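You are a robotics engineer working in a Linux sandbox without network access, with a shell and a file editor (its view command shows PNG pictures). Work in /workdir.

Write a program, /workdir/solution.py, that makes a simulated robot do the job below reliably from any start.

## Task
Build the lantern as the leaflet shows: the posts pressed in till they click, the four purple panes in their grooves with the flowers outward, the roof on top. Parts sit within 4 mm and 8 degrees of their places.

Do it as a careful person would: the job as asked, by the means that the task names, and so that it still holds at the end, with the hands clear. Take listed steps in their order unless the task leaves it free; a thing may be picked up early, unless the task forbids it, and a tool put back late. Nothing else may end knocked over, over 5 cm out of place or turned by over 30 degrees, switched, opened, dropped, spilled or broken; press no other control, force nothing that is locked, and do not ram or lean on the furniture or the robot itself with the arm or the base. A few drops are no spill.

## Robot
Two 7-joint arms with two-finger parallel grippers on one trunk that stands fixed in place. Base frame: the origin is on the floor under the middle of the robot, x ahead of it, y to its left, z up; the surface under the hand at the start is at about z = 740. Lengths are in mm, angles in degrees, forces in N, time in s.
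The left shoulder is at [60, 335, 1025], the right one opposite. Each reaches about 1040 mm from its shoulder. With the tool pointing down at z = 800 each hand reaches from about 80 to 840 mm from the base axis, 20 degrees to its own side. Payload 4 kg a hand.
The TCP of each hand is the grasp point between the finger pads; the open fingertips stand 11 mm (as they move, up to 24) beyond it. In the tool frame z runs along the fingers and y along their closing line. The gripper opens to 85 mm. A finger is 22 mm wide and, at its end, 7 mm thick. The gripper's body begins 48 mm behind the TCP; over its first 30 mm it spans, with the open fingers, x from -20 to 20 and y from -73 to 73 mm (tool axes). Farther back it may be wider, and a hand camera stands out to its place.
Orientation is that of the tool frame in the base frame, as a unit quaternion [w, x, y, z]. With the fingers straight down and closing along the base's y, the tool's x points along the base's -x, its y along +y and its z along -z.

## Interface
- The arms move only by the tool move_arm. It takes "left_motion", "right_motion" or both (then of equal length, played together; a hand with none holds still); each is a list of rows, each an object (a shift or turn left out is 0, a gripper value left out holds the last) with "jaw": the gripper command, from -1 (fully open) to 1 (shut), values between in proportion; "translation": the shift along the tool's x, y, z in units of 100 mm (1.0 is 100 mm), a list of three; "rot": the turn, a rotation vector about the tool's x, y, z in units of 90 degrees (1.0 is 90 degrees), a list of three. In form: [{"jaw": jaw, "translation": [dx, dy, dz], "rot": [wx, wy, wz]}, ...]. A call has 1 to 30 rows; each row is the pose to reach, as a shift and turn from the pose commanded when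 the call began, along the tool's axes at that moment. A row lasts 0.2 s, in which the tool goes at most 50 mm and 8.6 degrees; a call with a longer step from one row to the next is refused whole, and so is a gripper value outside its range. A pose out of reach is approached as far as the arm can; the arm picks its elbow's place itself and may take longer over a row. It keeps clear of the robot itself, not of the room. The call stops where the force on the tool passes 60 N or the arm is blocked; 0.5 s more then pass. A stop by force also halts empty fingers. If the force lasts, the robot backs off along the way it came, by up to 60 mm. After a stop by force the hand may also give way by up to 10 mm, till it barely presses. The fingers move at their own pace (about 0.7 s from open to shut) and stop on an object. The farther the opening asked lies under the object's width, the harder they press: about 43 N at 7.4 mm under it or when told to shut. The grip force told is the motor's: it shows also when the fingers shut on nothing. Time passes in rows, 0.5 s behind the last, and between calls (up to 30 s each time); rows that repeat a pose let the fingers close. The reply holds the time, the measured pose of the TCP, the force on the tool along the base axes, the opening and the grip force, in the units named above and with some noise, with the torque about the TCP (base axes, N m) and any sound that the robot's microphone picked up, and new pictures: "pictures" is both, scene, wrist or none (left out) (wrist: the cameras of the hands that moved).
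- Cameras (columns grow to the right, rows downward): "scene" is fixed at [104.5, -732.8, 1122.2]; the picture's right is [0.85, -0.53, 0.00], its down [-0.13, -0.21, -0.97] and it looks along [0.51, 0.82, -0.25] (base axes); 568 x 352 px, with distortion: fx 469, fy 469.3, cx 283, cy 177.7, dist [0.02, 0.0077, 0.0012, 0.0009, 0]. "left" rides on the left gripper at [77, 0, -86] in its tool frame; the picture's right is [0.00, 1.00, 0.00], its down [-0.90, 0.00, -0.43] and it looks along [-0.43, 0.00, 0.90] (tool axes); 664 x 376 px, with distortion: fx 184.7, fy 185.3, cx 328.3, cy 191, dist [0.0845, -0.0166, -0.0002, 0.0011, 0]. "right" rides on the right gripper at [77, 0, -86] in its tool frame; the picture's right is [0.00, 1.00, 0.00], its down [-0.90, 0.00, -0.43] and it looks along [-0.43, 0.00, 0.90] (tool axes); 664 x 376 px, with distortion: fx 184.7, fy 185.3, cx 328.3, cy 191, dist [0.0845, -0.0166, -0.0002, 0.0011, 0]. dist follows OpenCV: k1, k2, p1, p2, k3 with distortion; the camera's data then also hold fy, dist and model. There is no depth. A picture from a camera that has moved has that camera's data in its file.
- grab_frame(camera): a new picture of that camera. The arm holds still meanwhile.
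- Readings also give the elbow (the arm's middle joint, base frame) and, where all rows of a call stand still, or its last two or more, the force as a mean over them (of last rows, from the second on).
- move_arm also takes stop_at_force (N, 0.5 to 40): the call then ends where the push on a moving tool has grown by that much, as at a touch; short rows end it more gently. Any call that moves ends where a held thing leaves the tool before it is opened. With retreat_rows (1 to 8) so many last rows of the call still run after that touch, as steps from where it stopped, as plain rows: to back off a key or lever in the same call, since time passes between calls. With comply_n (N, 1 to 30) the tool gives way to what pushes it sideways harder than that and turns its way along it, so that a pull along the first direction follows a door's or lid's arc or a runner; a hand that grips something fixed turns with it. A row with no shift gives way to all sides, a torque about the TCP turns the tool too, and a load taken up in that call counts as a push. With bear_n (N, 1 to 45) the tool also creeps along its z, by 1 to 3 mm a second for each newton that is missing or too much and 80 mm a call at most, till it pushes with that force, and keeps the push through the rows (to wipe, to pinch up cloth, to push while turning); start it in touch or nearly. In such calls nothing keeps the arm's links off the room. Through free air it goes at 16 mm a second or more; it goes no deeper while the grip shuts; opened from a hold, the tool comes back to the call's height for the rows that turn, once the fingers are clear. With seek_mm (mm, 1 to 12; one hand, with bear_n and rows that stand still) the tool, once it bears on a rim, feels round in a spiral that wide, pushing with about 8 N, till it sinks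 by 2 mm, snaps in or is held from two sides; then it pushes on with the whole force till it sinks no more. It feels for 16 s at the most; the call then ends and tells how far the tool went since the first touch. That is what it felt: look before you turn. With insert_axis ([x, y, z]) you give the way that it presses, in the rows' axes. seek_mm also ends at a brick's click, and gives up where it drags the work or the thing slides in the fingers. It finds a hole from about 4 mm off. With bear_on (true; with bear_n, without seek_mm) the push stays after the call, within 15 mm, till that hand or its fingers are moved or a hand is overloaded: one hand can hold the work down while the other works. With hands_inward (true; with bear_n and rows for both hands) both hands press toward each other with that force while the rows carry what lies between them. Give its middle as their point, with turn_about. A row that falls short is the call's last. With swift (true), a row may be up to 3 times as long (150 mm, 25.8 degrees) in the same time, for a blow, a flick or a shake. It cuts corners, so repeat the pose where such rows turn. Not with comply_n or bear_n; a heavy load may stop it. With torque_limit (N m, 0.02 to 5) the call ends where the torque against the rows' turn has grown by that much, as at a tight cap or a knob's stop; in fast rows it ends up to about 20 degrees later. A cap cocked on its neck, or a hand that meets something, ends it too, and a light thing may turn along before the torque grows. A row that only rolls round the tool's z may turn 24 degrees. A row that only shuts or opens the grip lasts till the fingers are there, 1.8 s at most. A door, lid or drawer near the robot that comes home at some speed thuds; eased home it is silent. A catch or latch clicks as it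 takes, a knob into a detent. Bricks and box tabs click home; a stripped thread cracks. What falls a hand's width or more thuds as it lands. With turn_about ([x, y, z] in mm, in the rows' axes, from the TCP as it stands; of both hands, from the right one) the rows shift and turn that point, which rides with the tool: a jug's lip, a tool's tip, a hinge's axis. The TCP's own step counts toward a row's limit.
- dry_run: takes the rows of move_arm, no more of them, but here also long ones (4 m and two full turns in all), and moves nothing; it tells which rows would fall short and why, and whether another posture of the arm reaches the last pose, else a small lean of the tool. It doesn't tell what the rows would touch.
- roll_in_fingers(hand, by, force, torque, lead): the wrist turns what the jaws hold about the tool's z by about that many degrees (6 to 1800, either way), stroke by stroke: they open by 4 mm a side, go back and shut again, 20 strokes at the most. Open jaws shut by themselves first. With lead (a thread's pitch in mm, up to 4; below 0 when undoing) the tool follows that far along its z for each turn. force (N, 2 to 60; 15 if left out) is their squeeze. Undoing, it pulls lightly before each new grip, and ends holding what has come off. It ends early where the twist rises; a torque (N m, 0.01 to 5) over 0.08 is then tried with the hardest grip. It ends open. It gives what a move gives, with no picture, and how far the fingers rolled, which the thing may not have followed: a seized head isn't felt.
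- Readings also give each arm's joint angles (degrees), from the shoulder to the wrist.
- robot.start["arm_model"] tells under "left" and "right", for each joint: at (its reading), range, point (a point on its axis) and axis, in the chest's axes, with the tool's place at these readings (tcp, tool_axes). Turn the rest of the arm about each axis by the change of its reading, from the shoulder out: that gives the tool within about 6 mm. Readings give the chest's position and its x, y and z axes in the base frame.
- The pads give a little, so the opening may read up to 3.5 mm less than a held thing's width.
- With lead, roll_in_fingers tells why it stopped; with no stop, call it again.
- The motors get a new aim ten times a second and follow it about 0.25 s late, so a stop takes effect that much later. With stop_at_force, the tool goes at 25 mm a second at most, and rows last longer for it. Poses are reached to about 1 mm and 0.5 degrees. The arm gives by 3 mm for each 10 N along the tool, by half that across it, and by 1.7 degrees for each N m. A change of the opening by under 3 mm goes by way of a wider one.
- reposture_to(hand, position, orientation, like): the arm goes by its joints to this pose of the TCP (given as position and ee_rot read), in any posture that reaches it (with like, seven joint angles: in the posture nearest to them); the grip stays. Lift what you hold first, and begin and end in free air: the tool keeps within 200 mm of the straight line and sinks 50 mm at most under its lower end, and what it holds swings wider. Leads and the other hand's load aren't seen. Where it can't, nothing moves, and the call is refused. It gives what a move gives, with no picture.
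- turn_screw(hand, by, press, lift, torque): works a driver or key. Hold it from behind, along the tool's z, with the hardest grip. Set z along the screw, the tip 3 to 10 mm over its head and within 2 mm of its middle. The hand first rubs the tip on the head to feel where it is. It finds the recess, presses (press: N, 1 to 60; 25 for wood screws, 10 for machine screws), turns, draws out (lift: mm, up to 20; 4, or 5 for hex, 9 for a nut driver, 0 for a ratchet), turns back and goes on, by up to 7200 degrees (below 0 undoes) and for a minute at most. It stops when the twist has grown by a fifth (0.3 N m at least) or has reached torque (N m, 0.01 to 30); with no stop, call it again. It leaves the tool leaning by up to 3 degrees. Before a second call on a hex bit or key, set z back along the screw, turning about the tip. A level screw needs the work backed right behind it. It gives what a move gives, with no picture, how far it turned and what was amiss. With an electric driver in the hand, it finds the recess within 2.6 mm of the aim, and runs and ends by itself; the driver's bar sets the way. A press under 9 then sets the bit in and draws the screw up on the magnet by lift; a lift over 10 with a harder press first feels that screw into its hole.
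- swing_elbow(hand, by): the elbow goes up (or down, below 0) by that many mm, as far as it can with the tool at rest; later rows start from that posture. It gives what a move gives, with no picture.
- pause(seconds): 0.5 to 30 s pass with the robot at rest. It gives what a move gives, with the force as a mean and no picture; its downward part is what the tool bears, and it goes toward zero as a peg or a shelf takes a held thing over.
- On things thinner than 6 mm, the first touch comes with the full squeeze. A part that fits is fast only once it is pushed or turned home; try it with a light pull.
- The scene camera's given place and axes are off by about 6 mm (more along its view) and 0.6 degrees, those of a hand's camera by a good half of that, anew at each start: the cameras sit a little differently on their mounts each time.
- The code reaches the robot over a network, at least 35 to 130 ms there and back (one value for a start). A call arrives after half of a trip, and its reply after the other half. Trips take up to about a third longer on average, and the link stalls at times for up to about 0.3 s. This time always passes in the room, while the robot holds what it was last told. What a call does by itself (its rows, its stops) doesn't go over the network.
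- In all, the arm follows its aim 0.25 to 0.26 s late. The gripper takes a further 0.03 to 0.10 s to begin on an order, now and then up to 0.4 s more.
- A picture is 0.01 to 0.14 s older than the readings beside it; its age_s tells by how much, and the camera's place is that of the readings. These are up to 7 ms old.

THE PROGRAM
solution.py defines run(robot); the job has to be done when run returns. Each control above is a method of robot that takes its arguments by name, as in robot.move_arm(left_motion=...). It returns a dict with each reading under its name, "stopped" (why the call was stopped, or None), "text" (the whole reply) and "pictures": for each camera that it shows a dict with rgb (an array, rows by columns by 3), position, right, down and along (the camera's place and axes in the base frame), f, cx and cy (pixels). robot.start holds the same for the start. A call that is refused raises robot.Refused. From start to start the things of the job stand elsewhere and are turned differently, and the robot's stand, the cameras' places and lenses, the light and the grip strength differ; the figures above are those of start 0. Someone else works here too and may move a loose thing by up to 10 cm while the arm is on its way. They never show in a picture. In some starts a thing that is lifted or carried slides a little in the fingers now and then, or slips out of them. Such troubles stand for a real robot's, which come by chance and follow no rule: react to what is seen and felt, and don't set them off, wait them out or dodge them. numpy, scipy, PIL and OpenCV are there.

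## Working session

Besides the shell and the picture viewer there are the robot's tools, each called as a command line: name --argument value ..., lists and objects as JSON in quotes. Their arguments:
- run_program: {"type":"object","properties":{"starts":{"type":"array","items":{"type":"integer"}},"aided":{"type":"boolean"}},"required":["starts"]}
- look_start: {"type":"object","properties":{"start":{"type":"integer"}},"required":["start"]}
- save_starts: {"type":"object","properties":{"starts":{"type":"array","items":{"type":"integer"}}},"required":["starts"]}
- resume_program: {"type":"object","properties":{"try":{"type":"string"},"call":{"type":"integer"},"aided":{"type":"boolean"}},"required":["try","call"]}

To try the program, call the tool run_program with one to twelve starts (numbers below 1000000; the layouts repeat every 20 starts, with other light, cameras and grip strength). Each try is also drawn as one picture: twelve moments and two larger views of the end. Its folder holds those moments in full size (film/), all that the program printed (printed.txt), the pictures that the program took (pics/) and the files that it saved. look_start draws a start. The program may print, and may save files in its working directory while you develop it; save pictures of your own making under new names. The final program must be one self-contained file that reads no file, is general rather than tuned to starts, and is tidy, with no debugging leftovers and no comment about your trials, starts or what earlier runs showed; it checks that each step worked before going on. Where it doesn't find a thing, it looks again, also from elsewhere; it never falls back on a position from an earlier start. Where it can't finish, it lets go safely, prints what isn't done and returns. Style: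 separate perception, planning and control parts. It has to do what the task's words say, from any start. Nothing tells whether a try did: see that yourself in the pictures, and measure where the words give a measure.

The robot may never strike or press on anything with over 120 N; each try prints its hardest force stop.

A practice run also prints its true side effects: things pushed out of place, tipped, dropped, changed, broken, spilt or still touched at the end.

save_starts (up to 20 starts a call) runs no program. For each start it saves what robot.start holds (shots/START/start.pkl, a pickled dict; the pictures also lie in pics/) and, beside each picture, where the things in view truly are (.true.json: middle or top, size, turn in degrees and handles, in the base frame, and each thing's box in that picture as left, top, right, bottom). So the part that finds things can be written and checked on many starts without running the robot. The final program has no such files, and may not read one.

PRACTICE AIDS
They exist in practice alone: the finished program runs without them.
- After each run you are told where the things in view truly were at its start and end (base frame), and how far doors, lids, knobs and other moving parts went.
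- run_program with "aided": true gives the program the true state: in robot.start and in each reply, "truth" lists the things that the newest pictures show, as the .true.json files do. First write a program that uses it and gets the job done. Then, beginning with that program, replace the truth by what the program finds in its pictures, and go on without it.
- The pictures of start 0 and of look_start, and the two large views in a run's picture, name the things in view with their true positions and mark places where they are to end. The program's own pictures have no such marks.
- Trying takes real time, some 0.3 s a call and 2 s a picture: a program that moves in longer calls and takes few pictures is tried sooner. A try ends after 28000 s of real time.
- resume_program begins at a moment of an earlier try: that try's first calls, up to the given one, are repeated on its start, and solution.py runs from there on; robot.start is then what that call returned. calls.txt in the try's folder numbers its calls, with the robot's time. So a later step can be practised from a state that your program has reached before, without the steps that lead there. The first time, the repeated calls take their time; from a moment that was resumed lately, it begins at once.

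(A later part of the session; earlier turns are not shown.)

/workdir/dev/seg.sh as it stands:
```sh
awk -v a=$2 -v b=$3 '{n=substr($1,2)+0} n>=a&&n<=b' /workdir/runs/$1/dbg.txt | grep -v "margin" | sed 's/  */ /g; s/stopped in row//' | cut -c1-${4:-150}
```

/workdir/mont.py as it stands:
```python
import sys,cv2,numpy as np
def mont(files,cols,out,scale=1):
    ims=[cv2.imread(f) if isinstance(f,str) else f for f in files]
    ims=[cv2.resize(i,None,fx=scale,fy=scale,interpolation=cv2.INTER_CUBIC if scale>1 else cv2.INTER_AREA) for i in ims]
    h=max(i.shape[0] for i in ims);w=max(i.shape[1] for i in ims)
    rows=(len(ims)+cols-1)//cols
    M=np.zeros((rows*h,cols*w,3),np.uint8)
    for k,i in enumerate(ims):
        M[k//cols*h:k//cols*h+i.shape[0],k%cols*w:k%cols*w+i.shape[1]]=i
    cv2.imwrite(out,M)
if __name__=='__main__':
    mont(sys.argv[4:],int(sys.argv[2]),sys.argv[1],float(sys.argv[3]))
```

```bash
cd /workdir; cat src/f_job.py
```

```text
# =============================================================================
# The job
# =============================================================================

class Job:
    """Builds the lantern part by part; one arm works while the other is parked."""

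    ATTEMPTS = 8

    def __init__(self, robot):
        self.hands = {side: Hand(robot, side) for side in ("left", "right")}
        self.spaces = {side: hand.space for side, hand in self.hands.items()}
        self.scene = Scene()
        self.hand = None
        self.picked_from = None
        self.tried = []
        self.to_do = [POST] * 4 + [CANDLE, SHADE] + [PANE] * 4 + [ROOF]

    def use(self, side):
        if self.hand is not self.hands[side] or self.hand.is_wound_up():
            self.park()
            self.hand = self.hands[side]
            self.hand.take_posture(self.hand.space.park_pose())
        return self.hand

    def park(self):
        if self.hand:
            self.hand.travel(self.hand.space.park_pose(), 1000)
            self.hand = None

    def carrier(self):
        return next((hand for hand in self.hands.values() if hand.held), None)

    def clicked(self):
        """Whether a post has clicked in since the present step began."""
        return any(hand.clicked for hand in self.hands.values())

    def free_sides(self, point):
        """The sides whose hands are empty, the nearer to the point first."""
        return sorted((side for side, hand in self.hands.items() if not hand.held),
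                      key=lambda side: np.linalg.norm(point - self.spaces[side].shoulder))

    # ---- Looking

    def look_from(self, side, poses):
        hand = self.use(side)
        return [hand.travel(pose, picture=True) for pose in poses]

    def sweeps(self, point):
        """Ever more sets of views to search in: round the point first, then of the whole table."""
        point, sides = np.array([*point[:2], TABLE_Z]), self.free_sides(point)
        for distance, start in ((350, 70), (270, 20)):
            yield self.look_from(sides[0], self.spaces[sides[0]].poses_round(point, distance, start))
        for attempt, side in itertools.product(range(2), sides):
            yield self.look_from(side, self.spaces[side].survey_poses(attempt))

    def get_bearings(self, side):
        """Surveys one arm's side, calibrates its camera on the base and notes the parts there."""
        hand, scene = self.use(side), self.scene
        for attempt in range(4):
            views = self.look_from(side, hand.space.survey_poses(attempt))
            hand.camera.learn_table(views)
            if (scene.base is None or attempt) and not scene.find_base(views):
                continue
            close = [hand.go(pose, picture=True) for pose in hand.space.poses_round(scene.base.t, 225)]
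            base, supports = calibrate(views + close, scene.base)
            dbg('calibrated', side, base, hand.camera.error, np.array(supports))
            if len(supports) and min(supports[-len(close):]) > .55:
                scene.base = upright([*base.t[:2], TABLE_Z + BASE_HEIGHT], base.yaw)
                for shape in (POST, CANDLE, SHADE, PANE, ROOF):
                    if HANDLING[shape.name].side == side:
                        scene.take_stock(views, shape, self.to_do.count(shape))
                return views + close
            hand.camera.error = np.zeros(6)
        raise Trouble("the base was not found")

    def search(self, step, point):
        """Looks for a part whose place is not known, beginning near the point."""
        if not any(self.scene.add_stray(views, step) for views in self.sweeps(point)):
            raise Missing(f"a {step.shape.name} was not found")

    def confirm(self, part, views):
        seen = self.scene.confirm(part, views)
        if seen is None:
            raise Lost(f"the {part.shape.name} is not where it was", part.pose.t)
        return seen

    def lantern_stayed(self, view):
        """Whether the view shows the lantern about where it was; if not, it is looked for."""
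        hand, scene = self.hand, self.scene
        if scene.track([view], [Part(hand.held.shape, view.tool @ hand.held.pose)] if hand.held else []):
            return True
        if not any(scene.find_base(views) for views in self.sweeps(scene.base.t)):
            raise Trouble("the lantern was not found again")
        self.use(hand.side)
        return False

    # ---- Fetching

    def bring_base_near(self):
        """Slides the base by its ring, while that is empty, if the arms would not reach all its places."""
        scene = self.scene
        for _ in range(4):
            dbg('margin', reach_margin(self.spaces, scene.base))
            if reach_margin(self.spaces, scene.base) > (-8 if scene.built else 0) or CANDLE not in self.to_do:
                return
            shift = plan_slide(self.spaces, scene.base, scene.clutter, scene.loose)
            dbg('slide', shift)
            if not shift.any():
                return
            hand = self.use(self.free_sides(scene.base.t)[0])
            in_ring = lambda height: plan_ring_grip(hand.space, scene.lantern()).shifted(height * Z)
            hand.travel(hand.space.within_reach(raised(in_ring(0), carry_height(None))), opening=0)
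            if not self.lantern_stayed(hand.creep(in_ring(70), picture=True)):
                continue
            hand.creep(in_ring(8))
            if hand.feel(-14 * Z, 3, 1.2) and hand.pose.t[2] < in_ring(RING_HEIGHT / 2).t[2]:
                hand.go(hand.pose.shifted(1.0 * Z))
                start = hand.pose.t
                hand.feel(shift + 7 * unit(shift), 15, 5)
                dbg(' dragged', hand.pose.t - start, hand.force)
                hand.go(hand.pose.shifted(-3 * unit(shift)))
                scene.base = scene.base.shifted((hand.pose.t - start) * (1, 1, 0) - 4 * unit(shift))
            self.lantern_stayed(hand.rise(90, picture=True))

    def plan_grip(self, spaces, part, place):
        side, grip = plan_pick(spaces, part, place, self.scene.besides(part), self.tried)
        if grip is None:
            raise Trouble(f"the {part.shape.name} lies so that it cannot be gripped")
        return side, grip, jaws_for(Part(part.shape, grip.inverse()))

    def approach(self, part, place):
        """Brings a hand close to the part, looking on the way; gives the part as seen and the grip on it."""
        side, grip, jaws = self.plan_grip(self.spaces, part, place)
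        hand = self.use(side)
        over = lambda tool: hand.space.within_reach(raised(tool, carry_height(None)))
        lookout = over((part.pose @ before(grip, part.shape)).shifted(look_offset(hand.space, *part)))
        views = [hand.travel(lookout, opening=jaws.opening, picture=True)]
        part = self.confirm(part, views)
        for _ in range(3):
            _, grip, jaws = self.plan_grip({side: hand.space}, part, place)
            ready = part.pose @ before(grip, part.shape)
            hand.travel(over(ready), opening=jaws.opening)
            self.tried.append(part.pose @ grip)
            views.append(hand.creep(ready, picture=True))
            if part.shape is not PANE or jaws is PINCH:
                part = self.confirm(part, views)
            if (part.pose @ grip).angle(ready) < 20:
                return part, grip
        raise Trouble(f"the views do not agree on how the {part.shape.name} lies")

    def pick(self, step):
        """Picks up a part for the step; a post that has dropped into its socket is pressed in instead."""
        scene, place = self.scene, self.scene.base @ step.pose
        if not scene.loose_of(step.shape):
            self.search(step, place.t)
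        parts = scene.loose_of(step.shape)
        part = next((p for p in parts if has_room(self.spaces, p, place, scene.besides(p))), parts[0])
        part, grip = self.approach(part, place)
        hand = self.hand
        hand.take(part, grip)
        scene.forget(part)
        scene.search_views = []
        if not hand.held:
            raise Lost(f"the fingers missed the {part.shape.name}", part.pose.t)
        self.picked_from = hand.pose @ hand.held.pose
        if step.shape is POST and part.pose.distance(place) < 8:
            self.press()
        if is_crosswise(hand.held):
            hand.rise(25, 5)
        elif not self.clicked():
            hand.go(hand.space.within_reach(hand.pose @ Pose(-25 * Z)), 10)

    def hand_over(self, step):
        """Passes a part that was picked up lying to the other hand, which takes it by its top."""
        giver, shape, opening = self.hand, step.shape, HANDLING[step.shape.name].opening
        taker = self.hands[self.free_sides(giver.pose.t)[0]]
        offer, grip = plan_hand_over(giver.space, taker.space, giver.held, self.scene.base @ step.pose)
        dbg('offer', offer, offer @ giver.held.pose @ grip)
        own_view, views = giver.travel(offer, 1010, picture=True), []
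        offered = lambda: giver.pose @ giver.held.pose
        try:
            taker.take_posture(taker.space.park_pose())
            for move, stand_off in ((taker.go, Pose((45, 0, -110))), (taker.creep, Pose(-55 * Z))):
                views.append(move(offered() @ grip @ stand_off, opening=opening, picture=True))
                seen = measure_offered(own_view, views, hand_part(giver.pose, giver.opening), giver.held)
                if seen and seen.pose.angle(giver.held.pose) > 90:
                    giver.held = seen
                    raise Trouble(f"the {shape.name} is offered by its wrong end")
                giver.held = seen or giver.held
            if seen:
                taker.creep(offered() @ before(grip, shape))
                taker.take(Part(shape, offered()), grip)
            if not taker.held:
                raise Trouble(f"the other hand did not get the {shape.name}")
        except Trouble:
            self.withdraw(taker)
            raise
        self.hand = taker
        self.withdraw(giver)

    def withdraw(self, hand):
        hand.let_go()
        hand.draw_back(70)
        hand.go(hand.space.park_pose())

    # ---- Setting in

    def line_up(self, step):
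        """Brings the held part over its place; gives the tool's pose that seats it.

        A part that has slid in the fingers may touch early, and a post may even click in.
        """
        hand, scene, hover = self.hand, self.scene, HANDLING[step.shape.name].hover
        for _ in range(3):
            place = step.pose @ plan_seat_turn(hand.space, hand.held, scene.base @ step.pose, scene.lantern())
            seat = lambda: scene.base @ place @ hand.held.pose.inverse()
            lookout = raised(seat(), carry_height(hand.held))
            if step.shape is ROOF:
                lookout = roof_lookout(hand.space, lookout)
            view = hand.travel(hand.space.within_reach(lookout), picture=True)
            hand.held = measure_held(view, hand.held)
            if not self.lantern_stayed(view):
                continue
            if step.shape is ROOF:
                hand.travel(hand.space.within_reach(raised(seat(), carry_height(hand.held))))
            try:
                view = hand.creep(seat().shifted(hover * Z), picture=True)
                hand.held = measure_held(view, hand.held)
                if self.clicked() or step.shape is ROOF or self.lantern_stayed(view):
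                    return seat()
            except Stopped:
                if self.clicked():
                    return seat()
                hover += 25
        raise Trouble(f"the {step.shape.name} could not be lined up")

    def lower(self, shape, seat):
        """Lowers the held part by touch; tells whether it went home.

        A roof that has caught the round tips of the pins slides down them under a firmer push.
        """
        hand, handling = self.hand, HANDLING[shape.name]
        above_seat = lambda: hand.pose.t[2] - seat.t[2]
        hand.settle(raised(seat.shifted(handling.hover * Z), hand.pose.t[2]), .6, 4)
        touched = shape is PANE and hand.feel(-(above_seat() - 10) * Z, handling.force, 3.4)
        touched = touched or hand.feel(-(above_seat() + 8) * Z, handling.force, 1.4)
        dbg(' felt', touched, hand.pose.t - seat.t, hand.force)
        if shape is POST:
            return above_seat() < 6 and self.press() or self.clicked()
        if shape is ROOF and 3 < above_seat() < PIN_HEIGHT - 1:
            touched = hand.feel(-10 * Z, 9, 1.3)
            dbg(' pushed', touched, hand.pose.t - seat.t, hand.force)
        return touched and above_seat() < (32 if shape is PANE else 3.5)

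    def press(self):
        """Presses the held post, which stands in its socket, harder and harder; tells whether it clicked."""
        for force in (12, 18):
            if not self.clicked():
                self.hand.feel(-10 * Z, force, 1.3)
                dbg(' pushed', self.hand.pose.t, self.hand.force)
        return self.clicked()

    def set_in(self, step):
        """Sets the held part in its place and lets go."""
        hand, handling = self.hand, HANDLING[step.shape.name]
        for dx, dy in seat_offsets(step.shape):
            seat = hand.pose if self.clicked() else self.line_up(step) @ Pose((dx, dy, 0))
            if self.clicked() or self.lower(step.shape, seat):
                hand.let_go()
                hand.rise(45, 12)
                return
            hand.rise(max(seat.t[2] + handling.hover - hand.pose.t[2], 5), 10)
        raise Trouble(f"the {step.shape.name} does not go in")

    def check(self, step):
        """Counts the part as built if the hand's camera shows it in its place."""
        hand, scene = self.hand, self.scene
        for poses in inspection_poses(hand.space, hand.pose, scene.placed(step)):
            views = [hand.travel(pose, picture=True) for pose in poses]
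            if step.shape is not ROOF:
                scene.track(views, [scene.placed(step)])
            part, place = scene.inspect(views, step), scene.placed(step).pose
            if part is not None and part.pose.distance(place) < 3.8 and part.pose.angle(place) < 7:
                scene.built.append(step)
                return
        if part is None:
            raise Lost(f"the {step.shape.name} is not in its place", place.t)
        scene.loose.insert(0, part)
        raise Trouble(f"the {step.shape.name} is not seated")

    # ---- The whole

    def recover(self, step, trouble):
        """Frees the working hand from where it got stuck, and looks for the part if that was lost."""
        if self.hand:
            if not self.hand.held:
                self.hand.let_go()
            self.hand.draw_back(25)
        if isinstance(trouble, Lost):
            self.search(step, trouble.place)

    def install(self, step):
        """Gets one part into the lantern, starting anew from wherever an attempt has left it."""
        trouble, self.tried = None, []
        for hand in self.hands.values():
            hand.clicked = False
        for _ in range(self.ATTEMPTS):
            try:
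                if trouble:
                    self.recover(step, trouble)
                self.bring_base_near()
                if self.carrier():
                    self.use(self.carrier().side)
                else:
                    self.pick(step)
                if is_crosswise(self.hand.held):
                    self.hand_over(step)
                self.set_in(step)
                self.check(step)
                self.to_do.remove(step.shape)
                return
            except Trouble as error:
                if isinstance(error, Missing) and isinstance(trouble, Missing):
                    raise
                trouble = error
                dbg('TROUBLE', step.shape.name, trouble)
                print(f"Trouble with a {step.shape.name}: {trouble}.")
        raise trouble

    def build(self):
        for hand in self.hands.values():
            hand.take_posture(hand.space.park_pose())
        views = self.get_bearings("left") + self.get_bearings("right")
        self.scene.clutter = cluttered_places(views, self.scene.base)
        for step in leaflet(self.scene.base, self.spaces):
            self.install(step)

    def finish(self):
        """Sets down what is still held, about where it came from, and takes the hands clear."""
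        if self.carrier():
            hand = self.use(self.carrier().side)
            goal = plan_put_back(hand.held, self.picked_from)
            hand.travel(hand.space.within_reach(raised(goal, carry_height(hand.held))))
            hand.feel(goal.t - hand.pose.t - 15 * Z, 3, 3)
        if self.hand:
            self.hand.let_go()
        self.park()


def run(robot):
    job = Job(robot)
    for stage in (job.build, job.finish):
        try:
            stage()
        except Trouble as trouble:
            print(f"Stopped: {trouble}.")
    if job.to_do:
        print(f"Not done; not yet in the lantern: {', '.join(shape.name for shape in job.to_do)}.")
    else:
        print("The lantern is built.")
```

```bash
cd /workdir; cat src/e_ctl.py
```

```text
# =============================================================================
# Control
# =============================================================================

class Trouble(Exception):
    """A step did not go as planned."""


class Stopped(Trouble):
    """A move ended early, at a touch."""


class Missing(Trouble):
    """A search of the whole table was in vain."""


class Lost(Trouble):
    """A part is not where it should be; it was last known near the place."""

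    def __init__(self, message, place):
        super().__init__(message)
        self.place = place


class Hand:
    """One arm with its gripper and camera. All moves start from the measured pose."""

    def __init__(self, robot, side):
        self.robot, self.side = robot, side
        self.space = Workspace(robot.start, side)
        self.camera = Camera()
        self.held = None
        self.jaws = None
        self.clicked = False
        self._note(robot.start)

    def _note(self, reply):
        w, x, y, z = reply[f"{self.side}_ee_rot"]
        self.reply = reply
        self.pose = Pose(reply[f"{self.side}_position"], Rotation.from_quat([x, y, z, w]).as_matrix())
        self.opening = reply[f"{self.side}_width"]
        self.force = np.array(reply.get(f"{self.side}_mean force", reply[f"{self.side}_force"]))
        self.joints = reply[f"{self.side}_joint angles"]
        self.clicked |= "snap" in str(reply.get("heard"))

    def _call(self, control, **arguments):
        try:
            self._note(control(**arguments))
        except self.robot.Refused as refusal:
            raise Trouble(f"the {self.side} arm refused a move: {refusal}") from refusal

    def _send(self, poses, opening=None, **options):
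        """Plays the poses as one call; tells whether it ran to its end."""
        inverse = self.pose.inverse()
        rows = []
        for pose in poses:
            step = inverse @ pose
            rows.append({"translation": (step.t / 100).tolist(), "rot": (rotation_vector(step.R) / 90).tolist()})
            if opening is not None:
                rows[-1]["jaw"] = float(np.clip(1 - 2 * opening / FULL_OPENING, -1, 1))
        self._call(self.robot.move_arm, **{f"{self.side}_motion": rows}, **options)
        stopped = self.reply["stopped"]
        if self.held and ("left the tool" in str(stopped) or not self.is_gripping()):
            shape, self.held = self.held.shape, None
            raise Lost(f"the {shape.name} left the fingers", self.pose.t)
        return not stopped

    def _rows(self, waypoints, goal, pace):
        """Poses a row apart through the waypoints, each a point and a share of the turn to the goal."""
        first = np.r_[self.space.unwound_yaw(self.pose, self.joints[6]), yaw_and_lean(self.pose)[1]]
        last = np.r_[self.space.unwound_yaw(goal), yaw_and_lean(goal)[1]]
        if self.pose.angle(goal) < 20 and self.pose.distance(goal) < 150:
            last[0] = first[0] + wrap(last[0] - first[0])
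        states = np.array([np.r_[self.pose.t, first]]
                          + [np.r_[point, first + share * (last - first)] for point, share in waypoints])
        steps = np.diff(states, axis=0)
        lengths = np.maximum(np.linalg.norm(steps[:, :3], axis=1) / pace,
                             np.linalg.norm(steps[:, 3:], axis=1) / 7.5)
        poses = []
        for state, step, length in zip(states, steps, lengths):
            count = int(np.ceil(length - .02))
            for k in range(1, count + 1):
                s = state + step * k / count
                poses.append(tool_pose(s[:3], s[3], s[4:]))
        return poses or [goal]

    def _follow(self, poses, opening=None, picture=False, **options):
        for k in range(0, len(poses), 27):
            rows, is_last = poses[k:k + 27], k + 27 >= len(poses)
            if is_last and picture:
                options["pictures"] = "wrist"
            if not self._send(rows + rows[-1:] * (2 if is_last and picture else 1), opening, **options):
                return False
        return True

    def _move(self, plan, goal, opening=None, picture=False, **options):
        """Follows the planned rows, once more if the arm falls short; gives the view if asked for one."""
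        for _ in range(2):
            if not self._follow(plan(), opening, picture, **options):
                raise Stopped(f"the {self.side} hand touched something")
            if self.pose.distance(goal) < 8 and self.pose.angle(goal) < 4:
                return self._view() if picture else None
            plan = lambda: self._rows([(goal.t, 1.0)], goal, 20)
        raise Trouble(f"the {self.side} arm fell short of its goal")

    def _view(self):
        return View(self.reply["pictures"][self.side], self.pose.t, self.opening, self.camera)

    def go(self, goal, pace=40, **options):
        """Straight to the goal."""
        return self._move(lambda: self._rows([(goal.t, 1.0)], goal, pace), goal, **options)

    def creep(self, goal, **options):
        """Straight to the goal through tight places; a touch on the way is trouble."""
        return self.go(goal, 5, stop_at_force=6, **options)

    def travel(self, goal, height=0.0, **options):
        """To the goal by way of a height that clears everything."""
        height = max(height, carry_height(self.held))
        return self._move(lambda: self._rows(self.space.route(self.pose, goal, height), goal, 40), goal, **options)

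    def rise(self, offset, pace=20, **options):
        return self.go(self.space.within_reach(self.pose.shifted(offset * Z)), pace, **options)

    def draw_back(self, distance):
        """Back along the fingers."""
        self.go(self.space.within_reach(self.pose @ Pose(-distance * Z)), 12)

    def settle(self, goal, tolerance, tries):
        """Corrects the pose till it is within the tolerance across."""
        for _ in range(tries):
            if np.linalg.norm((self.pose.t - goal.t)[:2]) < tolerance and self.pose.distance(goal) < 2.5:
                break
            self.go(goal, pace=8)

    def feel(self, offset, force, pace):
        """Moves by the offset till the push has grown by the force; tells whether it touched."""
        count = int(np.ceil(np.linalg.norm(offset) / pace))
        poses = [self.pose.shifted(np.array(offset) * k / count) for k in range(1, count + 1)]
        return not self._follow(poses, stop_at_force=force)

    def is_gripping(self):
        return max(self.jaws.width - 4, self.jaws.width / 2) < self.opening < self.jaws.width + 3

    def let_go(self):
        """Opens fingers that have shut on a part, just wide enough for it."""
        jaws, self.jaws, self.held = self.jaws, None, None
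        if jaws:
            self._send([self.pose] * 3, jaws.opening)

    def reach_for(self, goal):
        """Moves in to the goal, or nearly."""
        try:
            self.creep(goal)
            self.settle(goal, 1.0, 2)
        except Trouble:
            if self.pose.distance(goal) > 7:
                raise
            self.draw_back(1.5)

    def dip_to(self, goal):
        """Moves in to the goal exactly, and over the last bit by a light touch."""
        self.creep(goal @ Pose(-10 * Z))
        self.settle(goal @ Pose(-10 * Z), .4, 4)
        self.feel(goal.t - self.pose.t, 2, .8)

    def take(self, part, grip):
        """Moves in to the grip and shuts the fingers; the part is held if they stop at its width."""
        jaws = jaws_for(Part(part.shape, grip.inverse()))
        (self.dip_to if jaws is PINCH else self.reach_for)(part.pose @ grip)
        self.jaws = jaws
        self._send([self.pose] * 3, jaws.shut)
        dbg('grip', self.pose, (part.pose @ grip).inverse()(self.pose.t), self.opening, self.force)
        if self.is_gripping():
            self.held = as_gripped(self.pose, part, grip)

    def is_wound_up(self):
        """Whether the shoulder's joints have drifted far from the posture with the elbow up."""
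        return abs(self.joints[2]) > 65 or self.joints[1] < -10

    def take_posture(self, goal):
        """Goes to the goal with the elbow up."""
        x, y, z, w = Rotation.from_matrix(goal.R).as_quat()
        bearing = -self.space.sign * heading(self.space.to_wrist(goal))
        self._call(self.robot.reposture_to, hand=self.side, position=goal.t.tolist(), orientation=[w, x, y, z],
                   like=[bearing, 5, 0, 100, 0, 75, self.space.roll(goal)])
```

```bash
cd /workdir; sed -n '196,236p' runs/036_start215/calls.txt | cut -c1-260; ls runs/036_start215/pics | sed -n '1,400p' | awk -F_ '$1>=195 && $1<=216' | grep png | tr '\n' ' '; grep -n "seat_offsets" -A14 src/d_plan.py | head -40; grep -n "HANDLING = " -A10 src/*.py
```

```text
196 569.4 s move_arm
197 571.8 s move_arm
198 574.9 s move_arm
199 576.5 s move_arm
200 577.9 s move_arm
201 582.7 s move_arm
202 585.6 s move_arm
203 587.3 s move_arm
204 589.9 s move_arm
205 591.1 s move_arm
206 592.1 s move_arm
207 598.4 s move_arm
208 600.7 s move_arm
209 602.3 s move_arm
210 607.1 s move_arm
211 610.7 s reposture_to
212 614.2 s move_arm
213 618.0 s move_arm
214 621.9 s move_arm
215 628.4 s move_arm
216 631.0 s move_arm
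217 635.3 s move_arm
218 639.7 s move_arm
219 644.0 s move_arm
220 646.5 s move_arm
221 648.8 s move_arm
222 651.0 s move_arm
223 653.7 s move_arm
224 657.8 s move_arm
225 662.5 s move_arm
226 668.8 s move_arm
227 673.8 s move_arm
228 680.1 s move_arm
229 684.0 s move_arm
230 687.2 s move_arm
231 689.1 s move_arm
232 692.5 s move_arm
233 695.5 s reposture_to
234 700.0 s move_arm
235 704.7 s move_arm
236 707.3 s reposture_to
195_right.png 197_right.png 203_right.png 204_right.png 214_right.png 215_right.png 270:def seat_offsets(shape):
271-    """The shifts across the tool to try in turn; how far aside a pane sits in the fingers cannot be seen."""
272-    offsets = [(0, 0), (0, 0), (1.5, 0), (-1.5, 0), (0, 1.5), (0, -1.5)]
273-    return [(4 * dx, dy) for dx, dy in offsets] if shape is PANE else offsets
274-
275-
276-def plan_seat_turn(space, held, place, others):
277-    """Which of the part's equal turns to set it in with."""
278-    handling, obstacles = HANDLING[held.shape.name], obstacle_points(others, place.t)
279-    costs = [cost(space, seat, handling.opening, obstacles) for seat in seats(held, place)]
280-    return turn(handling.symmetry[int(np.argmin(costs))] * Z)
281-
282-
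283-def as_gripped(tool, part, grip):
284-    """The part in the tool's frame once the fingers have centred it between them."""
src/d_plan.py:103:HANDLING = {POST.name: Handling("left", -12, 2 * POST_HALF, 38, QUARTERS, QUARTERS, 22, 8),
src/d_plan.py-104-            CANDLE.name: Handling("left", 32, 2 * CANDLE_RADIUS, 55, ANY_TURN, ANY_TURN, 16, 3),
src/d_plan.py-105-            SHADE.name: Handling("left", 50, 2 * SHADE_RADIUS, 72, ANY_TURN, ANY_TURN, 16, 3),
src/d_plan.py-106-            PANE.name: Handling("right", 45, PANE_THICKNESS, 24, (0, 180), (0,), 100, 4),
src/d_plan.py-107-            ROOF.name: Handling("left", 49, 2 * KNOB_RADIUS, 50, QUARTERS, QUARTERS, 20, 4)}
src/d_plan.py-108-
src/d_plan.py-109-
src/d_plan.py-110-# A part that lies is gripped crosswise, at one of these heights of its own, and passed to the other hand.
src/d_plan.py-111-CROSSWISE_HEIGHTS = {POST.name: range(-110, -61, 8), CANDLE.name: (11,), SHADE.name: (15,)}
src/d_plan.py-112-MEETING_PLACE = np.array([430.0, 0.0, 1020.0])
src/d_plan.py-113-
```

```bash
cd /workdir/dev; ls ../runs/036_start215/pics | tr '\n' ' ' | cut -c1-1500; echo; ls ../runs/036_start215/film; sh seg.sh 036_start215 100 180 200; cat pics.py; cat wrap.py
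```

```text
000_left.json 000_left.png 000_right.json 000_right.png 000_scene.json 000_scene.png 005_left.json 005_left.png 006_left.json 006_left.png 008_left.json 008_left.png 009_left.json 009_left.png 010_left.json 010_left.png 012_left.json 012_left.png 013_left.json 013_left.png 015_left.json 015_left.png 019_right.json 019_right.png 020_right.json 020_right.png 022_right.json 022_right.png 023_right.json 023_right.png 024_right.json 024_right.png 026_right.json 026_right.png 027_right.json 027_right.png 029_right.json 029_right.png 033_left.json 033_left.png 036_left.json 036_left.png 041_left.json 041_left.png 048_right.json 048_right.png 050_right.json 050_right.png 051_right.json 051_right.png 053_right.json 053_right.png 058_right.json 058_right.png 066_right.json 066_right.png 069_left.json 069_left.png 070_left.json 070_left.png 080_left.json 080_left.png 083_left.json 083_left.png 090_left.json 090_left.png 091_left.json 091_left.png 093_left.json 093_left.png 099_left.json 099_left.png 102_left.json 102_left.png 106_left.json 106_left.png 107_left.json 107_left.png 110_left.json 110_left.png 115_left.json 115_left.png 118_left.json 118_left.png 124_left.json 124_left.png 125_left.json 125_left.png 127_left.json 127_left.png 133_left.json 133_left.png 135_left.json 135_left.png 141_left.json 141_left.png 142_left.json 142_left.png 144_left.json 144_left.png 149_left.json 149_left.png 151_left.json 151_left.png 157_left.json 157_left.png 158_left.json 158_left.png 160_left.j

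00_0s.png
01_62s.png
02_117s.png
03_207s.png
04_329s.png
05_516s.png
06_711s.png
07_977s.png
08_1209s.png
09_1498s.png
10_1756s.png
11_2144s.png
[102 310] grip ([555.5 311.5 873.1] y-89.5 t179.6) [ 0.52 0.34 -0.44] 18.1 [-0.17 -0.38 -0.25]
[104 315] held [0.87 0.81 0.73 0.53] 0.89 [ -0.44 0. -11.56] [ -1.48 -0.1 -10.19] [ 0.16 0.4 -0.02]
[104 315] track ([520.4 8.7 758. ] y75.0 t0.0) 0.9 613
[106 323] held [0.89 0.84 0.81 0.65] 0.87 [ -0.44 0. -11.56] [-1.09 -0.13 -9.7 ] [ 0.03 0.51 -0.02]
[106 323] track ([520.7 8.8 758. ] y75.0 t0.0) 0.93 456
[108 329] >> heard: snap  21 (left hand): TOUCH
[108 329] felt True [0.86 0.56 0.06] [-0.5 -0.4 0.3]
[111 334] track ([520.7 8.7 758. ] y74.9 t0.0) 0.92 533
[111 334] inspect post ([ 0.2 -0.4 0.4] y0.2 t0.3) 0.93 123
[111 334] DONE post
[112 338] confirm candle ([542. 538.4 745.1] y-0.8 t22.9) 0.93 1.0
[114 345] confirm candle ([542.7 538.8 746.9] y-0.3 t23.0) 0.95 0.72
[116 349] grip ([543.8 551.4 776.1] y-14.2 t156.6) [ 0.41 -0.34 0.18] 36.6 [ 0.18 0.05 -0.09]
[118 356] held [0.68 0.68 0.36 0.36] 0.74 [-0.31 0. 31.82] [ 0.24 -0.16 30.66] [ 0.06 -1.11 0. ]
[118 356] track ([521.1 9.1 758. ] y74.8 t0.0) 0.86 481
[120 363] held [0.94 0.94 0.43 0.38] 0.94 [-0.31 0. 31.82] [ 0.07 -0.16 31.32] [ 0.07 -0.11 0. ]
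[120 363] track ([521. 9.1 758. ] y74.9 t0.0) 0.77 274
[122 368] >>  14 (left hand): TOUCH
[122 368] felt True [-0.62 -0.77 0.48] [ 0.4 -0.5 0.6]
[125 373] track ([521. 9. 758.] y74.8 t0.0) 0.88 513
[125 373] inspect candle ([-0.8 0.3 -0.4] y0.0 t0.9) 0.84 123
[125 373] DONE candle
[126 378] confirm shade ([620.7 553.9 744.2] y0.2 t10.6) 0.86 0.0
[128 385] confirm shade ([619.5 554.8 744.7] y0.1 t10.1) 0.81 0.0
[132 391] grip ([618.5 563.1 793.6] y-75.1 t170.2) [0.29 0.32 0.41] 52.4 [ 0.09 -0.06 0.26]
[134 398] held [0.84 0.84 0.51 0.47] 0.89 [-0.07 0. 49.59] [-0.61 -0.19 49.99] [ 0.03 -0.58 0. ]
[134 398] track ([521.3 9.1 758. ] y74.7 t0.0) 0.86 421
[135 400] >> heard: thud 
[135 400] INJECT shade ([521.6 9.1 943.1] y-105.1 t179.7)
[135 400] TROUBLE shade the shade left the fingers
[140 413] track ([520.7 8.4 758. ] y74.8 t0.0) 0.89 2204
[140 413] stray shade ([524. 9.1 757.7] y89.7 t3.3)
[141 421] confirm shade ([521.1 9.2 757.7] y89.7 t0.5) 0.87 0.0
[143 430] confirm shade ([521. 9.5 758.2] y89.7 t0.4) 0.95 0.0
[145 434] grip ([521.4 9.4 807.7] y-105.3 t179.7) [ 0.04 -0.42 0.47] 51.9 [0.16 0.14 0.05]
[147 438] held [0.52 0.52 0.46 0.28] 0.89 [ 0. 0. 49.53] [-1.69 -0.21 49.94] [ 0.15 -0.74 0. ]
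[147 438] track ([521. 8.8 758. ] y74.7 t0.0) 0.89 419
[149 446] held [0.76 0.76 0.48 0.31] 0.87 [ 0. 0. 49.53] [-0.46 -0.07 53.48] [-0.01 1.94 0. ]
[149 446] track ([521.1 9. 758. ] y75.0 t0.0) 0.77 294
[153 453] >>  18 (left hand): TOUCH
[153 453] felt True [-0.35 0.55 -3.7 ] [0.8 1.5 0.7]
[156 458] track ([520.9 8.9 758. ] y74.8 t0.0) 0.91 598
[156 458] inspect shade ([ 0.7 0.7 -0.4] y0.0 t0.2) 0.9 170
[156 458] DONE shade
[159 467] confirm pane ([ 472. -217.2 810.4] y87.8 t0.4) 0.98 0.0
[164 477] grip ([ 471.7 -216.6 854.9] y88.1 t179.8) [ 0.58 -0.34 0.51] 1.3 [ 0.19 -0.13 -0.04]
[167 486] track ([520.9 8.6 758. ] y75.1 t0.0) 0.85 526
[168 490] track ([520.9 8.3 758. ] y74.9 t0.0) 0.89 514
[174 504] >>  13 (right hand): TOUCH
[174 504] felt True [ 1.38 -1.01 -1.69] [-0.9 0.4 -0.1]
[177 508] track ([522. 8.2 758. ] y74.8 t0.0) 0.85 427
[177 508] inspect pane ([ 1.2 0.2 -0.6] y-0.2 t0.2) 0.81 88
[177 508] DONE pane
[178 515] confirm pane ([ 540.9 -249.8 810.8] y87.8 t0.1) 0.9 0.0
import pickle,sys,cv2,numpy as np
sys.path.insert(0,'/workdir')
from mont import mont
# usage: run out cols scale idx...   (idx may be a:b)
log=pickle.load(open(sys.argv[1]+'/log.pkl','rb'))
ims=[]
idx=[]
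for a in sys.argv[5:]:
    idx+=list(range(*map(int,a.split(':')))) if ':' in a else [int(a)]
for i in idx:
    o=log[i][2]
    if isinstance(o,dict):
      for c,p in (o.get('pictures') or {}).items():
        im=cv2.imdecode(p['rgb'],1)[...,::-1].copy()
        cv2.putText(im,f'{i}{c[0]}',(4,16),0,.55,(0,0,255),2);ims.append(im)
mont(ims,int(sys.argv[3]),sys.argv[2],float(sys.argv[4]))

# ---- development wrapper
import time as _time, pickle as _pickle, traceback as _tb
np.set_printoptions(precision=2, suppress=True, linewidth=200)
class _Budget(BaseException): pass
class _Proxy:
    def __init__(s, robot, calls, secs):
        s._r = robot; s.last = s.start = robot.start; s.Refused = robot.Refused
        s.log = [('start', {}, s._strip(robot.start))]; s.n = 0; s.calls = calls; s.end = _time.time() + secs
    def _strip(s, o):
        o = dict(o)
        if o.get('pictures'):
            o['pictures'] = {c: {k: (cv2.imencode('.png', v)[1] if k == 'rgb' else v) for k, v in p.items()} for c, p in o['pictures'].items()}
        return o
    def __getattr__(s, name):
        f = getattr(s._r, name)
        def g(**kw):
            s.n += 1
            if s.n > s.calls or _time.time() > s.end: raise _Budget()
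            o = f(**kw); s.last = o
            s.log.append((name, kw, s._strip(o) if isinstance(o, dict) else o))
            if isinstance(o, dict) and ('heard' in o.get('text', '') or o.get('stopped')):
                dbg('  >>', *[l for l in o['text'].split('\n') if 'heard' in l], (o.get('stopped') or '').replace('the force on the tool changed by as much as was asked', 'TOUCH').split(';')[0])
            return o
        return g
PX = [None]; _F = open('dbg.txt', 'w')
def dbg(*a):
    p = PX[0]
    print('[%d %.0f]' % (p.n, getattr(p, 'last', p.start).get('time', 0)), *[('(%s y%.1f t%.1f)' % (np.round(x.t, 1), x.yaw, x.tilt) if isinstance(x, Pose) else round(float(x), 2) if isinstance(x, (float, np.floating)) else x) for x in a], file=_F, flush=True)
_run = run
def run(robot):
    p = PX[0] = _Proxy(robot, CALLS, SECS); t = _time.time()
    try: _run(p)
    except _Budget: print('BUDGET')
    except Exception: print(_tb.format_exc())
    _pickle.dump(p.log, open('log.pkl', 'wb'))
    dbg('calls', p.n, 'wall', round(_time.time() - t), 'cpu', round(_time.process_time()))
```

```bash
cd /workdir/dev; python3 pics.py ../runs/036_start215 /tmp/a.png 2 1.2 201 203 204 209; python3 - <<'E'
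import pickle,numpy as np
log=pickle.load(open('/workdir/runs/036_start215/log.pkl','rb'))
for i in range(199,212):
    n,kw,o=log[i]
    print(i,n,o['right_position'],o['right_force'],o['right_torque'],o['right_width'],o.get('heard'),(o.get('stopped') or '')[:60], kw.get('stop_at_force'))
    if i in(204,209):
        for t in o.get('truth',[]): print('   ',str(t)[:170])
E
```

```text
199 move_arm [611.9, -221.5, 856.8] [1.9, 0.4, 0.4] [0.0, -0.12, -0.05] 1.0 None  None
200 move_arm [611.5, -221.5, 882.8] [-0.2, -0.8, 0.0] [0.01, 0.0, -0.01] 1.0 None  None
201 move_arm [540.3, 70.6, 1021.9] [1.0, 0.2, 0.6] [0.02, 0.01, 0.03] 1.0 None  None
202 move_arm [539.8, 69.5, 982.2] [-0.4, 0.7, 0.1] [0.04, 0.03, 0.01] 1.0 None stopped in row 11 (right hand): the force on the tool change 6
203 move_arm [539.3, 69.7, 1022.7] [-0.5, 0.9, -0.9] [-0.03, 0.0, 0.01] 1.0 None  None
204 move_arm [538.4, 71.0, 986.8] [0.0, 0.0, 0.3] [0.03, -0.01, 0.01] 1.0 None  6
    {'name': 'lantern base', 'centre': [522.0, 8.0, 751.0], 'size': [160.0, 160.0, 23.0], 'yaw': 75.0, 'tilt': 0, 'foot_top_z': [740.0, 763.0]}
    {'name': 'battery candle', 'centre': [522.0, 7.0, 778.0], 'size': [37.0, 37.0, 40.0], 'yaw': 161.0, 'tilt': 0, 'foot_top_z': [758.0, 798.0]}
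    {'name': 'amber shade', 'centre': [522.0, 9.0, 788.0], 'size': [53.0, 52.0, 60.0], 'yaw': -79.0, 'tilt': 0, 'foot_top_z': [758.0, 818.0]}
    {'name': 'purple pane', 'centre': [584.0, -10.0, 818.0], 'size': [120.0, 120.0, 1.0], 'yaw': 75.0, 'tilt': 90, 'foot_top_z': [755.0, 881.0]}
    {'name': 'purple pane', 'centre': [539.0, 70.0, 818.0], 'size': [120.0, 120.0, 1.0], 'yaw': 165.0, 'tilt': 90, 'foot_top_z': [743.0, 893.0]}
    {'name': 'purple pane', 'centre': [538.0, 71.0, 942.0], 'size': [120.0, 120.0, 1.0], 'yaw': 165.0, 'tilt': 90, 'foot_top_z': [879.0, 1005.0]}
    {'name': 'purple pane', 'centre': [681.0, -254.0, 812.0], 'size': [120.0, 120.0, 1.0], 'yaw': -92.0, 'tilt': 90, 'foot_top_z': [750.0, 874.0]}
    {'name': 'lantern roof', 'centre': [684.0, 390.0, 771.0], 'size': [160.0, 160.0, 46.0], 'yaw': -76.0, 'tilt': 0, 'foot_top_z': [748.0, 794.0]}
    {'name': 'grooved post', 'centre': [567.0, -71.0, 818.0], 'size': [18.0, 18.0, 143.0], 'yaw': 74.0, 'tilt': 0, 'foot_top_z': [747.0, 890.0]}
    {'name': 'grooved post', 'centre': [601.0, 53.0, 818.0], 'size': [18.0, 18.0, 143.0], 'yaw': -105.0, 'tilt': 0, 'foot_top_z': [747.0, 890.0]}
    {'name': 'grooved post', 'centre': [443.0, -37.0, 818.0], 'size': [18.0, 18.0, 143.0], 'yaw': -105.0, 'tilt': 0, 'foot_top_z': [747.0, 890.0]}
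    {'name': 'grooved post', 'centre': [477.0, 87.0, 818.0], 'size': [18.0, 18.0, 143.0], 'yaw': -105.0, 'tilt': 0, 'foot_top_z': [747.0, 890.0]}
    {'name': 'lantern leaflet', 'centre': [916.0, 12.0, 873.0], 'size': [420.0, 193.0, 265.0], 'yaw': -85.0, 'tilt': 0, 'foot_top_z': [740.0, 1005.0]}
    {'name': 'post board', 'centre': [600.0, 406.0, 750.0], 'size': [260.0, 320.0, 21.0], 'yaw': -90.0, 'tilt': 0, 'foot_top_z': [740.0, 761.0]}
    {'name': 'pane board', 'centre': [585.0, -273.0, 754.0], 'size': [260.0, 320.0, 28.0], 'yaw': -92.0, 'tilt': 0, 'foot_top_z': [740.0, 768.0]}
205 move_arm [538.1, 70.3, 986.8] [-0.1, -0.1, -0.4] [-0.01, -0.02, 0.02] 1.0 None  None
206 move_arm [538.7, 69.3, 986.7] [0.6, -0.4, -0.9] [0.02, 0.03, 0.01] 1.0 None  None
207 move_arm [539.1, 69.7, 900.8] [-0.1, -0.3, 0.8] [0.03, -0.03, -0.01] 1.0 None stopped in row 28 (right hand): the force on the tool change 4
208 move_arm [539.3, 69.7, 961.6] [0.5, -0.2, -5.3] [0.25, -0.04, 0.02] 1.0 None  None
209 move_arm [538.4, 69.9, 1024.8] [-0.7, -0.8, -5.6] [0.27, -0.09, 0.03] 1.0 None  None
    {'name': 'lantern base', 'centre': [522.0, 13.0, 871.0], 'size': [160.0, 160.0, 23.0], 'yaw': 75.0, 'tilt': 3, 'foot_top_z': [855.0, 886.0]}
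    {'name': 'battery candle', 'centre': [522.0, 11.0, 897.0], 'size': [37.0, 37.0, 40.0], 'yaw': 161.0, 'tilt': 3, 'foot_top_z': [876.0, 918.0]}
    {'name': 'amber shade', 'centre': [522.0, 12.0, 907.0], 'size': [53.0, 52.0, 60.0], 'yaw': -79.0, 'tilt': 3, 'foot_top_z': [876.0, 939.0]}
    {'name': 'purple pane', 'centre': [584.0, -8.0, 937.0], 'size': [120.0, 120.0, 1.0], 'yaw': 75.0, 'tilt': 90, 'foot_top_z': [871.0, 1002.0]}
    {'name': 'purple pane', 'centre': [538.0, 72.0, 942.0], 'size': [120.0, 120.0, 1.0], 'yaw': 165.0, 'tilt': 89, 'foot_top_z': [865.0, 1019.0]}
    {'name': 'purple pane', 'centre': [538.0, 70.0, 980.0], 'size': [120.0, 120.0, 1.0], 'yaw': 165.0, 'tilt': 89, 'foot_top_z': [918.0, 1042.0]}
    {'name': 'purple pane', 'centre': [681.0, -254.0, 812.0], 'size': [120.0, 120.0, 1.0], 'yaw': -92.0, 'tilt': 90, 'foot_top_z': [750.0, 874.0]}
    {'name': 'lantern roof', 'centre': [684.0, 390.0, 771.0], 'size': [160.0, 160.0, 46.0], 'yaw': -76.0, 'tilt': 0, 'foot_top_z': [748.0, 794.0]}
    {'name': 'grooved post', 'centre': [567.0, -70.0, 934.0], 'size': [18.0, 18.0, 143.0], 'yaw': 74.0, 'tilt': 3, 'foot_top_z': [863.0, 1006.0]}
    {'name': 'grooved post', 'centre': [601.0, 55.0, 940.0], 'size': [18.0, 18.0, 143.0], 'yaw': -105.0, 'tilt': 3, 'foot_top_z': [868.0, 1012.0]}
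    {'name': 'grooved post', 'centre': [443.0, -36.0, 935.0], 'size': [18.0, 18.0, 143.0], 'yaw': -105.0, 'tilt': 3, 'foot_top_z': [863.0, 1007.0]}
    {'name': 'grooved post', 'centre': [476.0, 89.0, 941.0], 'size': [18.0, 18.0, 143.0], 'yaw': -105.0, 'tilt': 2, 'foot_top_z': [869.0, 1012.0]}
    {'name': 'lantern leaflet', 'centre': [916.0, 12.0, 873.0], 'size': [420.0, 193.0, 265.0], 'yaw': -85.0, 'tilt': 0, 'foot_top_z': [740.0, 1005.0]}
    {'name': 'post board', 'centre': [600.0, 406.0, 750.0], 'size': [260.0, 320.0, 21.0], 'yaw': -90.0, 'tilt': 0, 'foot_top_z': [740.0, 761.0]}
    {'name': 'pane board', 'centre': [585.0, -273.0, 754.0], 'size': [260.0, 320.0, 28.0], 'yaw': -92.0, 'tilt': 0, 'foot_top_z': [740.0, 768.0]}
210 move_arm [342.5, -472.1, 1085.8] [-0.5, -0.3, -4.5] [-0.07, 0.26, -0.02] 1.0 None  None
211 reposture_to [342.4, -471.9, 1086.2] [0.0, 0.0, -4.8] [-0.1, 0.26, 0.0] 1.0 None  None
```

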